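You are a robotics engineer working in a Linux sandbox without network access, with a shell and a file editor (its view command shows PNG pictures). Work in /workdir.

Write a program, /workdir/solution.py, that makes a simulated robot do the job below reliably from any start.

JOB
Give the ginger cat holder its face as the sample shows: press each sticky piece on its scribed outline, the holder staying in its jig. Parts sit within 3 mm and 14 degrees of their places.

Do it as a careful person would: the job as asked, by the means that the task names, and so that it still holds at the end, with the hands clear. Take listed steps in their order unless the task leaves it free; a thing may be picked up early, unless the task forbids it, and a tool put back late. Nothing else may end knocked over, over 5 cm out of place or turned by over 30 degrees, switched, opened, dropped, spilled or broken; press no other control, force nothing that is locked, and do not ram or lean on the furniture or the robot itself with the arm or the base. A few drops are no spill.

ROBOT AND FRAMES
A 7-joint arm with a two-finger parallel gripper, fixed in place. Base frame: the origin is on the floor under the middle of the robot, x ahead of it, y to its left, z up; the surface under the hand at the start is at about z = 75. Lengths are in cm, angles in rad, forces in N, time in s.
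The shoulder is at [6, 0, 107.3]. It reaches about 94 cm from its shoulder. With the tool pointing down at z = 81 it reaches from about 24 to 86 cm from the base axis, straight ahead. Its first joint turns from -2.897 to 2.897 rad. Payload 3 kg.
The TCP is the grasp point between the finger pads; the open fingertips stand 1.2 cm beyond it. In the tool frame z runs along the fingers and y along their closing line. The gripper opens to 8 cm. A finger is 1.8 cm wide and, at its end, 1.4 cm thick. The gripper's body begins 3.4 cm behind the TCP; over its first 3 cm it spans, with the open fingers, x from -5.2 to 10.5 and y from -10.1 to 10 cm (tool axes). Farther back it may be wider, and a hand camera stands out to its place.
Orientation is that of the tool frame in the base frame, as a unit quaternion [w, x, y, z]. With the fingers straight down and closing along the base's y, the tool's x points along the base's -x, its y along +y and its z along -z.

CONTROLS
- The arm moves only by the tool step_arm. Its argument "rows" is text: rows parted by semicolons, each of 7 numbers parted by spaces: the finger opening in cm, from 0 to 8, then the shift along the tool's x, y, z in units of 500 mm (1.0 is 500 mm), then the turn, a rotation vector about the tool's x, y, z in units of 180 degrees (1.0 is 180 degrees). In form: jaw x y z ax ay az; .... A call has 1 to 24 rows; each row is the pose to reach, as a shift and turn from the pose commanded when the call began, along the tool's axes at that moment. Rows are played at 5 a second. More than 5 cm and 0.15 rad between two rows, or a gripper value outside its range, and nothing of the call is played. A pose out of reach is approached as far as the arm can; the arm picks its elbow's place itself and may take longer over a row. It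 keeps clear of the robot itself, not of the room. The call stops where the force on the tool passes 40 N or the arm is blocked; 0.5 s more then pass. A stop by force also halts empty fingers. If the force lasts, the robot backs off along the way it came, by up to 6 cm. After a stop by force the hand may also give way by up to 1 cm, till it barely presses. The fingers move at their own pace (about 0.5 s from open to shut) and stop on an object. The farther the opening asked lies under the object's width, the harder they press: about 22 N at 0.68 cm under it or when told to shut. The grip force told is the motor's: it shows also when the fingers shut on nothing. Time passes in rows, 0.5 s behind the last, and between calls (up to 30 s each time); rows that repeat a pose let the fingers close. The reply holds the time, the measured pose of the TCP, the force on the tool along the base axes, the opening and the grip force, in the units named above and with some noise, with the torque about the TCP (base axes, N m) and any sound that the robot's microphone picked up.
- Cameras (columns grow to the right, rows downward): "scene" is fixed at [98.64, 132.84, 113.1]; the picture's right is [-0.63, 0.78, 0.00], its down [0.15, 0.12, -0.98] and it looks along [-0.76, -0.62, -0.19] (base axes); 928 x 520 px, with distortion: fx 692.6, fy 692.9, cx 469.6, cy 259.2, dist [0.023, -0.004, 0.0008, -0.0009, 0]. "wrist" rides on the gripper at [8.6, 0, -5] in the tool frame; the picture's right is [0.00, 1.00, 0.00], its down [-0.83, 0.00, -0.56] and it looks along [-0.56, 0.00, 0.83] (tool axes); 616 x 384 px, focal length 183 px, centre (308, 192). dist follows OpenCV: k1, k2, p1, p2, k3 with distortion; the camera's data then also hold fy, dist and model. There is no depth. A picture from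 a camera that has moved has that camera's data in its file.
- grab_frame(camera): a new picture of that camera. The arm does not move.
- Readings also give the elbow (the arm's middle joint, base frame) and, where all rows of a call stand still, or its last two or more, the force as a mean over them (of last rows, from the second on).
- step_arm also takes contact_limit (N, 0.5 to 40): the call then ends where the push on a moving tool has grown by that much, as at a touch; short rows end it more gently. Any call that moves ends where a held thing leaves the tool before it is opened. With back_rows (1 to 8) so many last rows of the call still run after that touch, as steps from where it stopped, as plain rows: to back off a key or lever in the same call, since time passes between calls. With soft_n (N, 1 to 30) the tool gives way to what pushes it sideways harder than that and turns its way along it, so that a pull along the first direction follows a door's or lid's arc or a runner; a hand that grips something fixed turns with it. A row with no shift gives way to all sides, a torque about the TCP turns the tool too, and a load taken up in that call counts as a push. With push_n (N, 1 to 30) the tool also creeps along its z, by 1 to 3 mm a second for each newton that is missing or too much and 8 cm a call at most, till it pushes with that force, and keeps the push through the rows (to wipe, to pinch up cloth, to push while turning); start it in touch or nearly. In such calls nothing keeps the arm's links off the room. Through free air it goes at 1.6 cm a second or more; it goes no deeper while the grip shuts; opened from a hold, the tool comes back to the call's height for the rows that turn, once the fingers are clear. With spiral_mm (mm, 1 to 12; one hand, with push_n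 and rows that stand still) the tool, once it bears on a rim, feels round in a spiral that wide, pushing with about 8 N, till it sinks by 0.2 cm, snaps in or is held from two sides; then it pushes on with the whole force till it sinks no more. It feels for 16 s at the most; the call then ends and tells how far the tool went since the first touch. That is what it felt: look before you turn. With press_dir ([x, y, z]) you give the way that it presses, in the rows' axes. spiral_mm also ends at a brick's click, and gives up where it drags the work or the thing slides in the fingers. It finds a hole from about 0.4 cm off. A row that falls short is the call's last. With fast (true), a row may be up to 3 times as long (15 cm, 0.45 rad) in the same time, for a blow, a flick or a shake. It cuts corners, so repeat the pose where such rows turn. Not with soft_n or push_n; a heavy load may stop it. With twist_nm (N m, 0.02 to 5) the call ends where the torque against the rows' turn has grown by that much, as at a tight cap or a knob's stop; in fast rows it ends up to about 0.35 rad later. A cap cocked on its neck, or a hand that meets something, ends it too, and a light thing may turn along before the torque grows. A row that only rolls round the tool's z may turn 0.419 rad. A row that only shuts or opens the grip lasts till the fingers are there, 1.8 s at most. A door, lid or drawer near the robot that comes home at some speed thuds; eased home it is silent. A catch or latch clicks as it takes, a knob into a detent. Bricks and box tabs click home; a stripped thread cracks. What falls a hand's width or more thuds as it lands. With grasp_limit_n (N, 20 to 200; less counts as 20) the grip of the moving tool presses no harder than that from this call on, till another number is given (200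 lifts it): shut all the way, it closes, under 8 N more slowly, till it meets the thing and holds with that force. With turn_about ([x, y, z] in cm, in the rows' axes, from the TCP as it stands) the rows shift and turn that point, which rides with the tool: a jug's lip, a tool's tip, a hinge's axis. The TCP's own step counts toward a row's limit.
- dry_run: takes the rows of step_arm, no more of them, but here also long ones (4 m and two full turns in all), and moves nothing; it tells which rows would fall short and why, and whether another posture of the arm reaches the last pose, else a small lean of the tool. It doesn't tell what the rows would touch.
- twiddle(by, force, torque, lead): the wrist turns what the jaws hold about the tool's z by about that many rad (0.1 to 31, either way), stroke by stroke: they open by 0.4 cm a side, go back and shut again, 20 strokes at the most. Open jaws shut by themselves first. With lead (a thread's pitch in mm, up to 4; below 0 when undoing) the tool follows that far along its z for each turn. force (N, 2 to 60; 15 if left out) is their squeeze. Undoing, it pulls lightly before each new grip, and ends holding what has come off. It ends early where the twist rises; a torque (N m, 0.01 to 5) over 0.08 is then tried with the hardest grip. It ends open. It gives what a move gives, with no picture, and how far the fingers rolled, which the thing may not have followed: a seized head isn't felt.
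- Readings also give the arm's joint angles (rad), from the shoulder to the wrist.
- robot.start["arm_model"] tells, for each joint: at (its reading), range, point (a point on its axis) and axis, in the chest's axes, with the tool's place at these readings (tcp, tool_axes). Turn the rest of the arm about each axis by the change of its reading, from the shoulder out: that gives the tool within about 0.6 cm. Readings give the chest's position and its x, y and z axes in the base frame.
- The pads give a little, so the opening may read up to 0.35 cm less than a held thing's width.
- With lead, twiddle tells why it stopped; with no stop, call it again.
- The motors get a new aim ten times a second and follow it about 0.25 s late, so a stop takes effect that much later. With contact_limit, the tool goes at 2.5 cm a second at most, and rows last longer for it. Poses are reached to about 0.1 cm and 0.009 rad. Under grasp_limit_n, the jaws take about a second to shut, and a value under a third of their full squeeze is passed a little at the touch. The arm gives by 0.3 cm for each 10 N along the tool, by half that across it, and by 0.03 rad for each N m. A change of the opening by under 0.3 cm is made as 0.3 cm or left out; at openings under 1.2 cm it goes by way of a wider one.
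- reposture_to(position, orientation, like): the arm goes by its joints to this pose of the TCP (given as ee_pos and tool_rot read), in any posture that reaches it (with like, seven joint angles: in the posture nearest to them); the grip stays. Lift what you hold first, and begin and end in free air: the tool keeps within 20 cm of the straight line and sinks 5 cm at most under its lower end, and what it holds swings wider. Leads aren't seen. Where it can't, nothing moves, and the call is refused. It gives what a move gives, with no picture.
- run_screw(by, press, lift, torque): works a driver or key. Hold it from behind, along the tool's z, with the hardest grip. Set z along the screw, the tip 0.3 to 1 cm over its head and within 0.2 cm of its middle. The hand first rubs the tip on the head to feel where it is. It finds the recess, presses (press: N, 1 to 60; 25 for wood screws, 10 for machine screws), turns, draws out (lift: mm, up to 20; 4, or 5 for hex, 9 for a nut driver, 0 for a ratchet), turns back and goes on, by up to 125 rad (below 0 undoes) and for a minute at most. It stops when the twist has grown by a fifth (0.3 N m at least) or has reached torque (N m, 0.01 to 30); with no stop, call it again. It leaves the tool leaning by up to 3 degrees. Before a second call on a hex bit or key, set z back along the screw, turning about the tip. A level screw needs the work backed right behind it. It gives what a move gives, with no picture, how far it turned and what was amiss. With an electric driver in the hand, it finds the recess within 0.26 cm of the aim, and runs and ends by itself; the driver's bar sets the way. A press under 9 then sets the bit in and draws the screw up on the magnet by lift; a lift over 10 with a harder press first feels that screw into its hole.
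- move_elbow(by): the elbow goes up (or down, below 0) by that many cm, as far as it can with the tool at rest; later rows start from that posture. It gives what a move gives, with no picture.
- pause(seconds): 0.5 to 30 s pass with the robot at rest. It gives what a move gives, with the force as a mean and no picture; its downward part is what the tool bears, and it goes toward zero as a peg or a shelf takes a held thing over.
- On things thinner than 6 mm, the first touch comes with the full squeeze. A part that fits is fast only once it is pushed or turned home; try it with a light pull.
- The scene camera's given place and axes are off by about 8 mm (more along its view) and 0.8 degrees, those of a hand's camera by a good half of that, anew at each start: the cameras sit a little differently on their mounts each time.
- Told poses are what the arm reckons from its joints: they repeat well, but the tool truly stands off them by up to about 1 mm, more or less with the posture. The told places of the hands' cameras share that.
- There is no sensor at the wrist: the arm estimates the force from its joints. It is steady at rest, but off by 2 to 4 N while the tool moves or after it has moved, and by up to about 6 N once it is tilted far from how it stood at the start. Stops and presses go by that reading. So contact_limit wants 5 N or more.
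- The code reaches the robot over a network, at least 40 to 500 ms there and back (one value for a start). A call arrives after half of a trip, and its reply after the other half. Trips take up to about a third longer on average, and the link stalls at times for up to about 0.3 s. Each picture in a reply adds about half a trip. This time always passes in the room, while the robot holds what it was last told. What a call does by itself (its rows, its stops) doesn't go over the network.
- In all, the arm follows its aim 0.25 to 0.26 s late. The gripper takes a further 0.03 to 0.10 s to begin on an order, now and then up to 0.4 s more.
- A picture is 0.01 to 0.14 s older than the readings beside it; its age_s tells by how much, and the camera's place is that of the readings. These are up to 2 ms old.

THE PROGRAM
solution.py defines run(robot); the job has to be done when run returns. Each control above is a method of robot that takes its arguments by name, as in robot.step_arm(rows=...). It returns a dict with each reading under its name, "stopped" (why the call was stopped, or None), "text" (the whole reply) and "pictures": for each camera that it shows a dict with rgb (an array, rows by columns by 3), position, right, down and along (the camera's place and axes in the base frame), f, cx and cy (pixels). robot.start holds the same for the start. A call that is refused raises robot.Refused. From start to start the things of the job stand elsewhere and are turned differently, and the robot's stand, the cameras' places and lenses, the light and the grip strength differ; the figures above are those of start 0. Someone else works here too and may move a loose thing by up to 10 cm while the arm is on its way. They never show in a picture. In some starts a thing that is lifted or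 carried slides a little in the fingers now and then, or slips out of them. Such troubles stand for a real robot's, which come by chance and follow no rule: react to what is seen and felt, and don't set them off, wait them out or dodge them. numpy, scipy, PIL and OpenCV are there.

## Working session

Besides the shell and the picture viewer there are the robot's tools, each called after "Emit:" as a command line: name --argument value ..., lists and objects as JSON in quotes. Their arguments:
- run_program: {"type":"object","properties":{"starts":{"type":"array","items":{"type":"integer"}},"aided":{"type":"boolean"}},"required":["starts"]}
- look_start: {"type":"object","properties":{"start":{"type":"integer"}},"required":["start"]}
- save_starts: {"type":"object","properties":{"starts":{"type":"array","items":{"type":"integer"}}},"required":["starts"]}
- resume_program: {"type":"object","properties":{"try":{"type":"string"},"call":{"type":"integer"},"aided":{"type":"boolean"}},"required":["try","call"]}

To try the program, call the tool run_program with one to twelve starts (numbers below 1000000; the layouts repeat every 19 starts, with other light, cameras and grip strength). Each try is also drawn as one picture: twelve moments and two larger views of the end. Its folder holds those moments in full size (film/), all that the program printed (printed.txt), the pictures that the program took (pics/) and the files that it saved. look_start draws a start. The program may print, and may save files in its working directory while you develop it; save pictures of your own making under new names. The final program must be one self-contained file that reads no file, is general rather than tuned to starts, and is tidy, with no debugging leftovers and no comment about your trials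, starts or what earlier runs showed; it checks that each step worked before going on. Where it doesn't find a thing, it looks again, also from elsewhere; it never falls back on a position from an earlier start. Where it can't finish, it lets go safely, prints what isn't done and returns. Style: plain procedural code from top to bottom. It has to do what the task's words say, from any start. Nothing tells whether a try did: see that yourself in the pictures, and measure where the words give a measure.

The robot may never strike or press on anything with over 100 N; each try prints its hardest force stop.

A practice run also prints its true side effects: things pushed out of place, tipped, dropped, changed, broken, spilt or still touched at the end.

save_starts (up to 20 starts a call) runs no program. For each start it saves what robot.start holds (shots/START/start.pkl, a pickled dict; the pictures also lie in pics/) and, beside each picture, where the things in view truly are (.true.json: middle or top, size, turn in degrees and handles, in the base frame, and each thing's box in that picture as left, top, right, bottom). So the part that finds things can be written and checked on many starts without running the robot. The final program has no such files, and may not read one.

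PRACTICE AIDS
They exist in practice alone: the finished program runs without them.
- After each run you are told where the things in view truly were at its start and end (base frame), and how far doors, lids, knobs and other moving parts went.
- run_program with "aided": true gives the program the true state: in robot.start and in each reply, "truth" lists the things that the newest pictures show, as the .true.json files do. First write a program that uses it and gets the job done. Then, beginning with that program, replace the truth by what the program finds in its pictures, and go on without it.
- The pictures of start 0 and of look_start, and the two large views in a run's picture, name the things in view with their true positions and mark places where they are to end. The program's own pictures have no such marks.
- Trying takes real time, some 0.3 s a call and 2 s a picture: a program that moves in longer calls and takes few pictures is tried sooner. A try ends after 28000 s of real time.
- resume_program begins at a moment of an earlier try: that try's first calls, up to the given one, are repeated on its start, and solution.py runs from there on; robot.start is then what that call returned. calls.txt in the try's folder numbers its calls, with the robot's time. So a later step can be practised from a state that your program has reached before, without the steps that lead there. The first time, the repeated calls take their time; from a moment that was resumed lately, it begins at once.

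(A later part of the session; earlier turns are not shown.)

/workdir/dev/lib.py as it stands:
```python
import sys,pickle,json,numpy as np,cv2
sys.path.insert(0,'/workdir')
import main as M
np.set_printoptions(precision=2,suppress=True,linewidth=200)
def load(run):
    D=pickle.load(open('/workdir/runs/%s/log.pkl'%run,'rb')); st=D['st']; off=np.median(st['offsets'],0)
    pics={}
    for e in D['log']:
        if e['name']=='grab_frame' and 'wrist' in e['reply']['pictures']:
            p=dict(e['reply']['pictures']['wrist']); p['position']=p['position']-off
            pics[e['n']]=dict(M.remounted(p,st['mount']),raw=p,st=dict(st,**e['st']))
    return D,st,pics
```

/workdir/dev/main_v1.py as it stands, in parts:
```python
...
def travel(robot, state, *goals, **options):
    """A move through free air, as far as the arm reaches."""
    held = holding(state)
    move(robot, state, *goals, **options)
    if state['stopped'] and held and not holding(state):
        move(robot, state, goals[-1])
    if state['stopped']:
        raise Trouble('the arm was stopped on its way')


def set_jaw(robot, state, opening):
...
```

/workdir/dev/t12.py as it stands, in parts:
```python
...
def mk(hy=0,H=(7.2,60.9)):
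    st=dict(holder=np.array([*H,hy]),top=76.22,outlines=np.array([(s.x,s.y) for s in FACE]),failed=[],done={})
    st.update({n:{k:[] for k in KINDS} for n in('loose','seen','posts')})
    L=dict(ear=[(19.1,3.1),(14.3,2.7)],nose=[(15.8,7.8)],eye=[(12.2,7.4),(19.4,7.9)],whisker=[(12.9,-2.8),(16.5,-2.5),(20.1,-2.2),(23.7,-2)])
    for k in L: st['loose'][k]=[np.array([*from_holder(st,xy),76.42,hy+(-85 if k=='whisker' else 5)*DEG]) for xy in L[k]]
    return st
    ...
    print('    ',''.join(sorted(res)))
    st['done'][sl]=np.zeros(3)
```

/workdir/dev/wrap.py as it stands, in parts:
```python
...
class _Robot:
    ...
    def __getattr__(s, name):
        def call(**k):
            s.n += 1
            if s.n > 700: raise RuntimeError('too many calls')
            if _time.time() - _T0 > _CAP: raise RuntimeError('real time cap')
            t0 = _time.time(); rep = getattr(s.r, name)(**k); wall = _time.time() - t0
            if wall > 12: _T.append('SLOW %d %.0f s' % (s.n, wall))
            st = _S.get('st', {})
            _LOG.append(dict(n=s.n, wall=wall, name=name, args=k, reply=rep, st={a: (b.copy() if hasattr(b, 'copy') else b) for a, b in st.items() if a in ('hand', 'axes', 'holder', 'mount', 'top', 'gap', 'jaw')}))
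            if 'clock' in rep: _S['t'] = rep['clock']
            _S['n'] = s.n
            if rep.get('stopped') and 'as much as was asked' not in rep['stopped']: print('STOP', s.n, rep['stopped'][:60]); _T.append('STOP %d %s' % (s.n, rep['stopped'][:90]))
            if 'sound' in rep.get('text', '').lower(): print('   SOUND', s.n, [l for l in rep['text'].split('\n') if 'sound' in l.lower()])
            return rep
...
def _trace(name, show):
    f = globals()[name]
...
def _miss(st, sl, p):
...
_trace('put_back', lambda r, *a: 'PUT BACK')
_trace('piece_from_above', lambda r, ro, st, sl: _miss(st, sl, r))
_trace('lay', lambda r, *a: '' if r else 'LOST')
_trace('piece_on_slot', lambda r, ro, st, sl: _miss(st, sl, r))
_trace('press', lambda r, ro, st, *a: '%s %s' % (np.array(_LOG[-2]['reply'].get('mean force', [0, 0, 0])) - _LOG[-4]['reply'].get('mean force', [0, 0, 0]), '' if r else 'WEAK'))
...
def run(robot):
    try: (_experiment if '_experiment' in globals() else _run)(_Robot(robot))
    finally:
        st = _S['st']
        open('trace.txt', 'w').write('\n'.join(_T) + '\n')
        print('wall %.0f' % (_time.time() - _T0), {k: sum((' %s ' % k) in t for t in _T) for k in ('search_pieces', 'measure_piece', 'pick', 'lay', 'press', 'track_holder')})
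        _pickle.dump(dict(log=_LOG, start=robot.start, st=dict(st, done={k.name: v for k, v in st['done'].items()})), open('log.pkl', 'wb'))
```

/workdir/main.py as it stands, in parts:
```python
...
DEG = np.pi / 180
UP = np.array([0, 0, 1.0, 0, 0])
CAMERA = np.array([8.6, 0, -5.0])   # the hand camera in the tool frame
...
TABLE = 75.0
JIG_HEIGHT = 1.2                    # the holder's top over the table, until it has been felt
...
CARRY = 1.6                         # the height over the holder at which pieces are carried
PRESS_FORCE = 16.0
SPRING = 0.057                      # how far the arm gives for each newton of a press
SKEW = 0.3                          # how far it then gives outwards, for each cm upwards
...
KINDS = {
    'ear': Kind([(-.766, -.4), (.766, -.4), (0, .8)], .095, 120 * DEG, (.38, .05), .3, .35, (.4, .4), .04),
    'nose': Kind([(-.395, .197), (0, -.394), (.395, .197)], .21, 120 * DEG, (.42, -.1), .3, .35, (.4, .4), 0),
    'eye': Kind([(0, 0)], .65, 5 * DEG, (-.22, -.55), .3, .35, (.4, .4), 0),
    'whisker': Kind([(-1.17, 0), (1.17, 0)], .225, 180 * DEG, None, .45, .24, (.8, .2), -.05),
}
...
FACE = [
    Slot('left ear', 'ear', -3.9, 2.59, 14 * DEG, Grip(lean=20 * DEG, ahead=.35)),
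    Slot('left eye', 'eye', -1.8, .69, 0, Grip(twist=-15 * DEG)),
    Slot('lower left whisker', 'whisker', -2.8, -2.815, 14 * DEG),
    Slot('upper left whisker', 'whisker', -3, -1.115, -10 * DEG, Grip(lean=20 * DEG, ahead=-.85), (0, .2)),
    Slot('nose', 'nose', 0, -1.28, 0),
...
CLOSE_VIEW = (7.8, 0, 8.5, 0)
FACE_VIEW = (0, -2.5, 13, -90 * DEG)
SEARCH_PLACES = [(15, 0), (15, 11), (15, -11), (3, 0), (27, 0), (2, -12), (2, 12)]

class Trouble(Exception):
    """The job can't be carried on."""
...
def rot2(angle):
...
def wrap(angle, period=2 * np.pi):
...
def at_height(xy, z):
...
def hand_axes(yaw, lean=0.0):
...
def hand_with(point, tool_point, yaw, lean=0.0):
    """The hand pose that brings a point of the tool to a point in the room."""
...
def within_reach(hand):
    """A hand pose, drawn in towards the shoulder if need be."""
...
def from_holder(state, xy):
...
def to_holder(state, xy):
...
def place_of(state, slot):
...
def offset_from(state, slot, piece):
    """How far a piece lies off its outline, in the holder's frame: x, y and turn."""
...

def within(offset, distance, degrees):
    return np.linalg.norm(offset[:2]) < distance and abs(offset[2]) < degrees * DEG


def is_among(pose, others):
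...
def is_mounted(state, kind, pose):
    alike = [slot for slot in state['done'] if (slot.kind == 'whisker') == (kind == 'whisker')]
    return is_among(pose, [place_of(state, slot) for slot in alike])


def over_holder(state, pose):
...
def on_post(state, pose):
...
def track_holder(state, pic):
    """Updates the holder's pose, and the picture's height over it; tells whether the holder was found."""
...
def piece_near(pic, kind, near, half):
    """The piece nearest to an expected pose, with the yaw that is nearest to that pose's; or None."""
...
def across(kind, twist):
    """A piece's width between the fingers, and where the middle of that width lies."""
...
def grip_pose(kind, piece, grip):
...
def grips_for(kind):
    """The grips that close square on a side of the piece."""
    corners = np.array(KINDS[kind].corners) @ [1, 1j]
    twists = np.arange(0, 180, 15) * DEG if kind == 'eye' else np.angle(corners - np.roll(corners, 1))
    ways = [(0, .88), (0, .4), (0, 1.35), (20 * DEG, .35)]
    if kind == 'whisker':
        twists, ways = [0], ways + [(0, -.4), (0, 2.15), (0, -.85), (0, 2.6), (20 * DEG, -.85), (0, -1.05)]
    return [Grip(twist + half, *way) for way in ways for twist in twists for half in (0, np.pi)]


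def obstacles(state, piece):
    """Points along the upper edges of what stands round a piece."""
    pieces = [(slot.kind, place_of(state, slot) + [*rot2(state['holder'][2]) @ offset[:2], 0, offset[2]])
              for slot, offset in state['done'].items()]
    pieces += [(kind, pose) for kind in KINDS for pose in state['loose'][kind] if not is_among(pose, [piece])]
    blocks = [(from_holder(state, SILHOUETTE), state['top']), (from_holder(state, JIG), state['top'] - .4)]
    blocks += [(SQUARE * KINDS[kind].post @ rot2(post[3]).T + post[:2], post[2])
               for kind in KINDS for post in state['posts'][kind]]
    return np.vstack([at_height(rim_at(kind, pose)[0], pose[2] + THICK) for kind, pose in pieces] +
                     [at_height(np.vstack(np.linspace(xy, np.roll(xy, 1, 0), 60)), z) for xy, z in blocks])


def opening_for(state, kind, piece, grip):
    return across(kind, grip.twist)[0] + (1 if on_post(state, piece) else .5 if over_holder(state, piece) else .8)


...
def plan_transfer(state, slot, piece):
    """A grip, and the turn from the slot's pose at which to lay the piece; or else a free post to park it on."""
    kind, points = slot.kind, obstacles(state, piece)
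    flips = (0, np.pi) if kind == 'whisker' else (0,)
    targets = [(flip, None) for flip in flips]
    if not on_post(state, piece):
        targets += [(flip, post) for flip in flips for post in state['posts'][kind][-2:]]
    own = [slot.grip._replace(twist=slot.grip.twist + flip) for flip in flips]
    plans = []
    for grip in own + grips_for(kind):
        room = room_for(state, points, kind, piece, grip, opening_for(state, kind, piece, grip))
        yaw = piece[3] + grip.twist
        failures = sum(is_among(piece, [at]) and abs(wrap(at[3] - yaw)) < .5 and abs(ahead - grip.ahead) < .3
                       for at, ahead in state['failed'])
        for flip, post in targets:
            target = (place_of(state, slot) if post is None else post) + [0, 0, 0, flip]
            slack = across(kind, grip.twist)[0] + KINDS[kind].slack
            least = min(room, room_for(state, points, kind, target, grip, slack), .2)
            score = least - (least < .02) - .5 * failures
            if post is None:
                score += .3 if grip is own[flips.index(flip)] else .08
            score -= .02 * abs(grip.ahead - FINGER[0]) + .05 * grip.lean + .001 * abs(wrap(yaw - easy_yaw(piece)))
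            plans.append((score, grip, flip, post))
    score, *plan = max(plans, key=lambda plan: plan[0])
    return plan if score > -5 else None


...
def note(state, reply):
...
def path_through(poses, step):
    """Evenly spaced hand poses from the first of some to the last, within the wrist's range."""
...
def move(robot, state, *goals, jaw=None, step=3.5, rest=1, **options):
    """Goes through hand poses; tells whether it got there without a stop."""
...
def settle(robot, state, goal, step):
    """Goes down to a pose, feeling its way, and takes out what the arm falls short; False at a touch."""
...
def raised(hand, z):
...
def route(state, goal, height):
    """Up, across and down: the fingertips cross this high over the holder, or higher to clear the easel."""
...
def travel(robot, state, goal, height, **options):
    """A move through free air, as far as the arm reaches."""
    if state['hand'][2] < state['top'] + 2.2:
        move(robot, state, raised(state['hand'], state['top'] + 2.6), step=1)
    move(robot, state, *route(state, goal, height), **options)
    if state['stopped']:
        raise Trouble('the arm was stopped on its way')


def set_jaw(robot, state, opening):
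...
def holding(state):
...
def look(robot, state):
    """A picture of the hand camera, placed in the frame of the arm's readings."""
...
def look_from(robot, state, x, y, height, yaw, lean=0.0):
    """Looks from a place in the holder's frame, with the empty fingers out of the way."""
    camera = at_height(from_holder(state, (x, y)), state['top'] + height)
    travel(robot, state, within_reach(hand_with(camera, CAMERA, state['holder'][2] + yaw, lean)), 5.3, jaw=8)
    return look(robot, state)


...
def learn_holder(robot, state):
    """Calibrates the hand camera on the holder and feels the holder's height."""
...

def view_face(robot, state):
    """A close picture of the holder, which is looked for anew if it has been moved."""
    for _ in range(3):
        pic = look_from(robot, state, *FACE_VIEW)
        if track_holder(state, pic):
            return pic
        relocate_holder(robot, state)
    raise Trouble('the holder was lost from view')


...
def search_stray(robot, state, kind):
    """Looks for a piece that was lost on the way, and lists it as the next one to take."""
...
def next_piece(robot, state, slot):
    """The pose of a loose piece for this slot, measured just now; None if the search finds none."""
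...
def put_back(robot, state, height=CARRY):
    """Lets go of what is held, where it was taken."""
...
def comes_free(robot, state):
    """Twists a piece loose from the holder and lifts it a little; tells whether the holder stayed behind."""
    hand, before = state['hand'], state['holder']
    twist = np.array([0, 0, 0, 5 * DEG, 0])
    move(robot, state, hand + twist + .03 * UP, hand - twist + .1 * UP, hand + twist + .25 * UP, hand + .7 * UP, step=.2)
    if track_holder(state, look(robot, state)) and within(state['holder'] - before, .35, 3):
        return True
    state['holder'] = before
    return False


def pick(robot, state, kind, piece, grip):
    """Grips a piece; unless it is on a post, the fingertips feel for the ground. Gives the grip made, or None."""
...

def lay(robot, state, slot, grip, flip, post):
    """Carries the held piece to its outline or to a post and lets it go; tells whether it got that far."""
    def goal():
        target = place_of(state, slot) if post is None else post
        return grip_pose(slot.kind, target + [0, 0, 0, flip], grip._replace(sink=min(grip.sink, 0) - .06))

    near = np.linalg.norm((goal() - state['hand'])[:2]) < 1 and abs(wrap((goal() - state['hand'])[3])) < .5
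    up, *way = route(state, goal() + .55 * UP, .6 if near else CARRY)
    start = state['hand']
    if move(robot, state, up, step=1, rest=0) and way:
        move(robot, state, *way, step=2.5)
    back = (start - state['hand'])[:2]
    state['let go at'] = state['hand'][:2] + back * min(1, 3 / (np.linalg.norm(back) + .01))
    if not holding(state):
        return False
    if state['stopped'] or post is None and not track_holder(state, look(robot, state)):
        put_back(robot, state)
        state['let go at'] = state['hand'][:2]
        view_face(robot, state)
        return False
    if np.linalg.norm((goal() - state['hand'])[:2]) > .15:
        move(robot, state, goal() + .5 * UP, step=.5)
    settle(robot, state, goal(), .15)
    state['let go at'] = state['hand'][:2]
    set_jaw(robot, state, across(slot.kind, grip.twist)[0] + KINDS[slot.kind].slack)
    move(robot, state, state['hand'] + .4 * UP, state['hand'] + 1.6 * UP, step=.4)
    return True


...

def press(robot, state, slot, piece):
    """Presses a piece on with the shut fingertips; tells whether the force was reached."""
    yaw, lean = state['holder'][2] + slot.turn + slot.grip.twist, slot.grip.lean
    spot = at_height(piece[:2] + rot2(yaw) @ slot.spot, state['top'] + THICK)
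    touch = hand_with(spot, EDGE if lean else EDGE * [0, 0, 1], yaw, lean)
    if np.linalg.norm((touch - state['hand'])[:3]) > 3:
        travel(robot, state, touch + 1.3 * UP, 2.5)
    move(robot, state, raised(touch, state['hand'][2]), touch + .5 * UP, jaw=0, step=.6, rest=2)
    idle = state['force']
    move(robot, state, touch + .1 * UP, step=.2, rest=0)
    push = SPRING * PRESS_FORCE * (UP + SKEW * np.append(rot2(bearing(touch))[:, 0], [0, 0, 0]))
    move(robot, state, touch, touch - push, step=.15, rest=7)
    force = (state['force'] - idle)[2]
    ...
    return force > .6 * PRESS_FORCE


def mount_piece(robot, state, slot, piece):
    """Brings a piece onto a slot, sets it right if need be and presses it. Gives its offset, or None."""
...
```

```bash
cd /workdir; python - <<'EOF'
s=open('main.py').read()
def rep(a,b):
    global s
    assert s.count(a)==1,(s.count(a),a)
    s=s.replace(a,b)
def between(a,b,new):
    global s
    i=s.index(a); j=s.index(b,i) if b else len(s)
    s=s[:i]+new+s[j:]
rep('''def within(offset, distance, degrees):
    return np.linalg.norm(offset[:2]) < distance and abs(offset[2]) < degrees * DEG
''','''def error(offset):
    """An offset as a share of what the job allows."""
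    return max(np.linalg.norm(offset[:2]) / .3, abs(offset[2]) / (14 * DEG))


def mounted(state):
    """The kinds and poses of the pieces that lie on their outlines."""
    return [(slot.kind, place_of(state, slot) + [*rot2(state['holder'][2]) @ offset[:2], 0, offset[2]])
            for slot, offset in state['lying'].items()]
''')
rep("""    alike = [slot for slot in state['done'] if (slot.kind == 'whisker') == (kind == 'whisker')]
    return is_among(pose, [place_of(state, slot) for slot in alike])
""","""    return is_among(pose, [at for other, at in mounted(state) if (other == 'whisker') == (kind == 'whisker')])
""")
rep("""    pieces = [(slot.kind, place_of(state, slot) + [*rot2(state['holder'][2]) @ offset[:2], 0, offset[2]])
              for slot, offset in state['done'].items()]
    pieces += [""","""    pieces = mounted(state)
    pieces += [""")
rep("(20 * DEG, -.85), (0, -1.05)]","(0, -1.05), (20 * DEG, -.85), (20 * DEG, -1.05)]")
rep("twists, ways = [0], ways + [(0, -.4), (0, 2.15), (0, -.85), (0, 2.6), ","twists = [0]\n        ways += [(0, -.4), (0, 2.15), (0, -.85), (0, 2.6), ")
rep("else .5 if over_holder(state, piece) else .8)","else .45 if over_holder(state, piece) else .7)")
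rep("score = least - (least < .02) - .5 * failures","score = 3 * least - .5 * failures")
rep("""    if state['hand'][2] < state['top'] + 2.2:
        move(robot, state, raised(state['hand'], state['top'] + 2.6), step=1)
    move(robot, state, *route(state, goal, height), **options)
    if state['stopped']:
""","""    held = holding(state)
    if state['hand'][2] < state['top'] + 2.2:
        move(robot, state, raised(state['hand'], state['top'] + 2.6), step=1)
    move(robot, state, *route(state, goal, height), **options)
    if state['stopped'] and held and not holding(state):
        move(robot, state, *route(state, goal, height), **options)
    if state['stopped']:
""")
rep('''    """Looks from a place in the holder's frame, with the empty fingers out of the way."""
    camera = at_height(from_holder(state, (x, y)), state['top'] + height)
    travel(robot, state, within_reach(hand_with(camera, CAMERA, state['holder'][2] + yaw, lean)), 5.3, jaw=8)
''','''    """Looks from a place in the holder's frame; empty fingers are opened out of the way."""
    camera = at_height(from_holder(state, (x, y)), state['top'] + height)
    goal = within_reach(hand_with(camera, CAMERA, state['holder'][2] + yaw, lean))
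    travel(robot, state, goal, 3, jaw=None if holding(state) else 8)
''')
rep("within(state['holder'] - before, .35, 3)","error(state['holder'] - before) < 1.2")
between("def lay(","def press(",'''def carry(robot, state, goal):
    """Carries the held piece low to a hand pose; tells whether it is still held."""
    start = state['hand']
    near = np.linalg.norm((goal - start)[:2]) < 1 and abs(wrap(goal[3] - start[3])) < .5
    up, *way = route(state, goal, .6 if near else CARRY)
    if move(robot, state, up, step=1, rest=0) and way:
        move(robot, state, *way, step=2.5)
    back = (start - state['hand'])[:2]
    state['let go at'] = state['hand'][:2] + back * min(1, 3 / (np.linalg.norm(back) + .01))
    if holding(state) and state['stopped']:
        raise Trouble('the arm was stopped on its way')
    return holding(state)


def lay(robot, state, slot, grip, flip, post):
    """Lets the held piece go just over its outline or a post; tells whether it got that far."""
    def goal():
        target = place_of(state, slot) if post is None else post
        return grip_pose(slot.kind, target + [0, 0, 0, flip], grip._replace(sink=min(grip.sink, 0) - .06))

    if not carry(robot, state, goal() + .55 * UP):
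        return False
    if post is None and not track_holder(state, look(robot, state)):
        view_face(robot, state)
        if not carry(robot, state, goal() + .55 * UP):
            return False
    if np.linalg.norm((goal() - state['hand'])[:2]) > .2:
        move(robot, state, goal() + .5 * UP, step=.5)
    settle(robot, state, goal(), .15)
    state['let go at'] = state['hand'][:2]
    set_jaw(robot, state, across(slot.kind, grip.twist)[0] + KINDS[slot.kind].slack)
    move(robot, state, state['hand'] + .4 * UP, state['hand'] + 1.6 * UP, step=.4)
    return True


def piece_on(state, pic, slot):
    return piece_near(pic, slot.kind, place_of(state, slot), .9)


def piece_as_laid(robot, state, slot):
    """The pose of the piece on or close by a slot, or None. If in doubt, it is looked at from above."""
    pic = look(robot, state)
    piece = piece_on(state, pic, slot) if track_holder(state, pic) else None
    if piece is not None and error(offset_from(state, slot, piece)) < (.4 if slot.grip.lean else .55):
        return piece
    return piece_on(state, view_face(robot, state), slot)


''')
between("def mount_piece",None,'''def transfer(robot, state, slot, piece):
    """Takes a piece to its outline and gives its pose there. Otherwise it ends in the list of loose ones."""
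    plan = plan_transfer(state, slot, piece)
    wanted, flip, post = plan or (slot.grip, 0, None)
    grip = pick(robot, state, slot.kind, piece, wanted) if plan else None
    if grip is None:
        state['failed'].append((piece + [0, 0, 0, wanted.twist], wanted.ahead))
        state['loose'][slot.kind].insert(0, piece)
        return None
    if on_post(state, piece):
        state['posts'][slot.kind].append(piece)
    laid = lay(robot, state, slot, grip, flip, post)
    if laid and post is not None:
        state['posts'][slot.kind] = [other for other in state['posts'][slot.kind] if other is not post]
        state['loose'][slot.kind].insert(0, post)
        return None
    piece = piece_as_laid(robot, state, slot) if laid else None
    if piece is None:
        search_stray(robot, state, slot.kind)
    return piece


def mount_piece(robot, state, slot, piece, limit):
    """Brings a piece onto a slot, sets it right until its error is under a limit, and presses it."""
    for _ in range(4):
        if piece is None:
            piece = next_piece(robot, state, slot)
        if piece is None:
            return False
        if error(offset_from(state, slot, piece)) > limit:
            piece = transfer(robot, state, slot, piece)
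        if piece is not None and error(offset_from(state, slot, piece)) <= limit:
            return press(robot, state, slot, piece)
    return False


def make_face(robot, state):
    """Mounts piece after piece and checks the face each time. What is off or has shifted gets another turn."""
    turns, found = dict.fromkeys(FACE, 0), {}
    while to_do := [slot for slot in FACE if slot not in state['pressed'] and turns[slot] < len(LIMITS)]:
        current = to_do[0]
        limit = LIMITS[turns[current]]
        turns[current] += 1
        state['lying'].pop(current, None)
        pressed = mount_piece(robot, state, current, found.get(current), limit - .1)
        pic = view_face(robot, state)
        found = {slot: piece_on(state, pic, slot) for slot in FACE if turns[slot]}
        state['lying'] = {slot: offset_from(state, slot, piece) for slot, piece in found.items() if piece is not None}
        if pressed and current in state['lying'] and error(state['lying'][current]) < limit:
            state['pressed'][current] = state['lying'][current]
        state['pressed'] = {slot: offset for slot, offset in state['pressed'].items() if slot in state['lying']
                            and error(state['lying'][slot] - offset) < .35 and error(state['lying'][slot]) < .97}


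def run(robot):
    state = {'jaw': 8.0, 'top': TABLE + JIG_HEIGHT, 'mount': np.zeros(6), 'offsets': [], 'failed': [],
             'loose': {kind: [] for kind in KINDS}, 'posts': {kind: [] for kind in KINDS}, 'lying': {}, 'pressed': {}}
    note(state, robot.start)
    try:
        learn_holder(robot, state)
        state['rest yaw'] = state['holder'][2]
        make_face(robot, state)
    except (Trouble, robot.Refused) as trouble:
        print('Stopped:', trouble)
    if holding(state) and 'taken at' in state:
        put_back(robot, state)
    move(robot, state, raised(state['hand'], state['top'] + 18), step=2)
    missing = [slot.name for slot in FACE if slot not in state['pressed']]
    print('Not done: ' + ', '.join(missing) if missing else 'All nine pieces are pressed on their outlines.')
''')
rep("PRESS_FORCE = 16.0\n","LIMITS = (.77, .83, .9, .97)        # the share of the allowed error that is accepted, turn by turn\nPRESS_FORCE = 16.0\n")
open('main.py','w').write(s)

s=open('dev/wrap.py').read()
rep("\n_trace('piece_from_above', lambda r, ro, st, sl: _miss(st, sl, r))","")
rep("_trace('piece_on_slot',","_trace('mount_piece', lambda r, ro, st, sl, p, lim: '%s %s lim %.2f' % (sl.name, r, lim))\n_trace('next_piece', lambda r, ro, st, sl: ' '.join('%d:%.2f' % (FACE.index(k), error(v)) for k, v in st['lying'].items()))\n_trace('piece_as_laid',")
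rep("st=dict(st, done={k.name: v for k, v in st['done'].items()})","st=dict(st, **{a: {k.name: v for k, v in st[a].items()} for a in ('lying', 'pressed')})")
rep("            if wall > 12: _T.append('SLOW %d %.0f s' % (s.n, wall))\n","")
rep("    finally:\n","    except RuntimeError as e: print('DEV', e)\n    finally:\n")
rep("        _pickle.dump(","        print('errors', ' '.join('%.2f' % error(v) for v in st['lying'].values()))\n        _pickle.dump(")
open('dev/wrap.py','w').write(s)
EOF
sed -i "s/failed=\[\],done={}/failed=[],lying={}/; s/st\['done'\]\[sl\]/st['lying'][sl]/" dev/t12.py; cd dev; python t12.py; cd ..; sed -n '/^def plan_transfer/,/^# ---/p' main.py
```

```text
left ear [ 0.   20.    0.35  0.  ] 0 False room lay 1.00 regrip 1.00 0.01s
     !(7.3,3.1)oooooooooooooossssssssssssssxxxxxxxxxxx
left eye [-15.     0.     0.88   0.  ] 0 False room lay 0.68 regrip 0.68 0.03s
     ddddoooooooooooooooooooooooooooooooxxxxx
lower left whisker [0.   0.   0.88 0.  ] 0 False room lay 0.79 regrip 0.69 0.01s
     dddddddddoooooooooooooooooooooooooooooxx
upper left whisker [ 0.   20.   -0.85  0.  ] 0 False room lay 0.13 regrip 0.05 0.01s
     !(7.3,-2.2)!(7.4,-1.5)!(7.7,-2.2)ooooooooossssssssssssssssssssxxxxxxxx
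nose [0.   0.   0.88 0.  ] 0 False room lay 0.27 regrip 0.27 0.01s
     ddooooooooooooooooooooooooooossssssssxxx
right ear [0.   0.   0.88 0.  ] 0 False room lay 1.00 regrip 1.00 0.01s
     !(7.3,2.4)dddooooooooooooooooooooooooooooooxxxxxx
right eye [15.    0.    0.88  0.  ] 0 False room lay 0.68 regrip 0.68 0.03s
     dddddddooooooooooooosssssssssssxxxxxxxxx
lower right whisker [0.   0.   0.88 0.  ] 0 False room lay 0.79 regrip 0.70 0.01s
     !(18.5,-2.8)ddddddddddddooooooooxxxxxxxxxxxxxxxxxxx
upper right whisker [ 0.    0.   -0.85  0.  ] 0 False room lay 0.18 regrip 0.10 0.01s
     !(14.7,-2.3)!(17.7,-1.8)!(18.0,-1.7)ddddooooooooooooooooooooossxxxxxxxxxx
def plan_transfer(state, slot, piece):
    """A grip, and the turn from the slot's pose at which to lay the piece; or else a free post to park it on."""
    kind, points = slot.kind, obstacles(state, piece)
    flips = (0, np.pi) if kind == 'whisker' else (0,)
    targets = [(flip, None) for flip in flips]
    if not on_post(state, piece):
        targets += [(flip, post) for flip in flips for post in state['posts'][kind][-2:]]
    own = [slot.grip._replace(twist=slot.grip.twist + flip) for flip in flips]
    plans = []
    for grip in own + grips_for(kind):
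        room = room_for(state, points, kind, piece, grip, opening_for(state, kind, piece, grip))
        yaw = piece[3] + grip.twist
        failures = sum(is_among(piece, [at]) and abs(wrap(at[3] - yaw)) < .5 and abs(ahead - grip.ahead) < .3
                       for at, ahead in state['failed'])
        for flip, post in targets:
            target = (place_of(state, slot) if post is None else post) + [0, 0, 0, flip]
            slack = across(kind, grip.twist)[0] + KINDS[kind].slack
            least = min(room, room_for(state, points, kind, target, grip, slack), .2)
            score = 3 * least - .5 * failures
            if post is None:
                score += .3 if grip is own[flips.index(flip)] else .08
            score -= .02 * abs(grip.ahead - FINGER[0]) + .05 * grip.lean + .001 * abs(wrap(yaw - easy_yaw(piece)))
            plans.append((score, grip, flip, post))
    score, *plan = max(plans, key=lambda plan: plan[0])
    return plan if score > -5 else None


# ---------------------------------------------------------------- moving the arm
```

```bash
cd /workdir; python - <<'EOF'
s=open('main.py').read()
def rep(a,b):
    global s
    assert s.count(a)==1,(s.count(a),a)
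    s=s.replace(a,b)
def between(a,b,new):
    global s
    i=s.index(a); j=s.index(b,i) if b else len(s)
    s=s[:i]+new+s[j:]
rep("FACE_VIEW = (0, -2.5, 13, -90 * DEG)\n","FACE_VIEWS = [(0, -2.5, 13, -90 * DEG), (3, 0, 12, 0)]\n")
rep("travel(robot, state, goal, 3, jaw=None","travel(robot, state, goal, 5.3, jaw=None")
rep("LIMITS = (.77, .83, .9, .97)  ","LIMITS = (.77, .83, .9, 1.1)  ")
rep('''def view_face(robot, state):
    """A close picture of the holder, which is looked for anew if it has been moved."""
    for _ in range(3):
        pic = look_from(robot, state, *FACE_VIEW)
''','''def view_face(robot, state, view=FACE_VIEWS[0]):
    """A picture of the holder from above. The holder is looked for anew if it has been moved."""
    for _ in range(3):
        pic = look_from(robot, state, *view)
''')
between("def piece_on(","def press(",'''def pieces_on_face(robot, state, slots):
    """The poses of the pieces on or close by some slots. What does not show is looked for from a second place."""
    found = {}
    for view in FACE_VIEWS:
        missing = [slot for slot in slots if slot not in found]
        if missing:
            pic = view_face(robot, state, view)
            poses = [piece_near(pic, slot.kind, place_of(state, slot), .9) for slot in missing]
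            found.update((slot, pose) for slot, pose in zip(missing, poses) if pose is not None)
    return found


def piece_as_laid(robot, state, slot):
    """The pose of the piece on or close by a slot, or None. If in doubt, it is looked at from above."""
    pic = look(robot, state)
    piece = piece_near(pic, slot.kind, place_of(state, slot), .9) if track_holder(state, pic) else None
    if piece is not None and error(offset_from(state, slot, piece)) < (.4 if slot.grip.lean else .55):
        return piece
    return pieces_on_face(robot, state, [slot]).get(slot)


''')
rep("""        state['failed'].append((piece + [0, 0, 0, wanted.twist], wanted.ahead))
""","""        state['failed'].append((piece + [0, 0, 0, wanted.twist], wanted.ahead))
        if is_among(piece, [place_of(state, slot)]):
            return pieces_on_face(robot, state, [slot]).get(slot)
""")
rep("""        pic = view_face(robot, state)
        found = {slot: piece_on(state, pic, slot) for slot in FACE if turns[slot]}
        state['lying'] = {slot: offset_from(state, slot, piece) for slot, piece in found.items() if piece is not None}
""","""        found = pieces_on_face(robot, state, [slot for slot in FACE if turns[slot]])
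        state['lying'] = {slot: offset_from(state, slot, piece) for slot, piece in found.items()}
""")
open('main.py','w').write(s)
EOF
cat > dev/exp9.py <<'EOF'

# ---- development: lets pieces fall on purpose
_CAP = 1800
_carry = carry; _D = {}
def carry(robot, state, goal):
    if 'rng' not in _D: _D.update(rng=np.random.default_rng(int(abs(state['holder'][0]) * 1e5)), seen=set())
    k = len(state['pressed']); start = state['hand']; far = np.linalg.norm((goal - start)[:2]) > 8
    if far and k not in _D['seen']:
        _D['seen'].add(k)
        if _D['rng'].random() < .5:
            up, *way = route(state, goal, CARRY); move(robot, state, up, step=1, rest=0)
            path = path_through([state['hand'], way[0]], 2.5); i = int(_D['rng'].integers(0, len(path))); path = (path + [path[-1]] * 2)[:i + 3]
            rows = []
            for j, pose in enumerate(path):
                shift = state['axes'].T @ (pose[:3] - state['hand'][:3]); turn = Rotation.from_matrix(state['axes'].T @ hand_axes(*pose[3:])).as_rotvec()
                rows.append(' '.join('%.6f' % v for v in (state['jaw'] if j <= i else state['gap'] + 1, *shift / 50, *turn / np.pi)))
            note(state, robot.step_arm(rows=';'.join(rows))); set_jaw(robot, state, state['jaw'])
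            back = (start - state['hand'])[:2]; state['let go at'] = state['hand'][:2] + back * min(1, 3 / (np.linalg.norm(back) + .01))
            _T.append('%3d DROP %s row %d hand %s' % (_S['n'], FACE[k].name, i, to_holder(state, state['hand'])))
            return False
    return _carry(robot, state, goal)
EOF
cat main.py dev/wrap.py dev/exp9.py > solution.py; python -c "import solution"; python -m pyflakes solution.py 2>/dev/null | head
```

```text
(no output)
```

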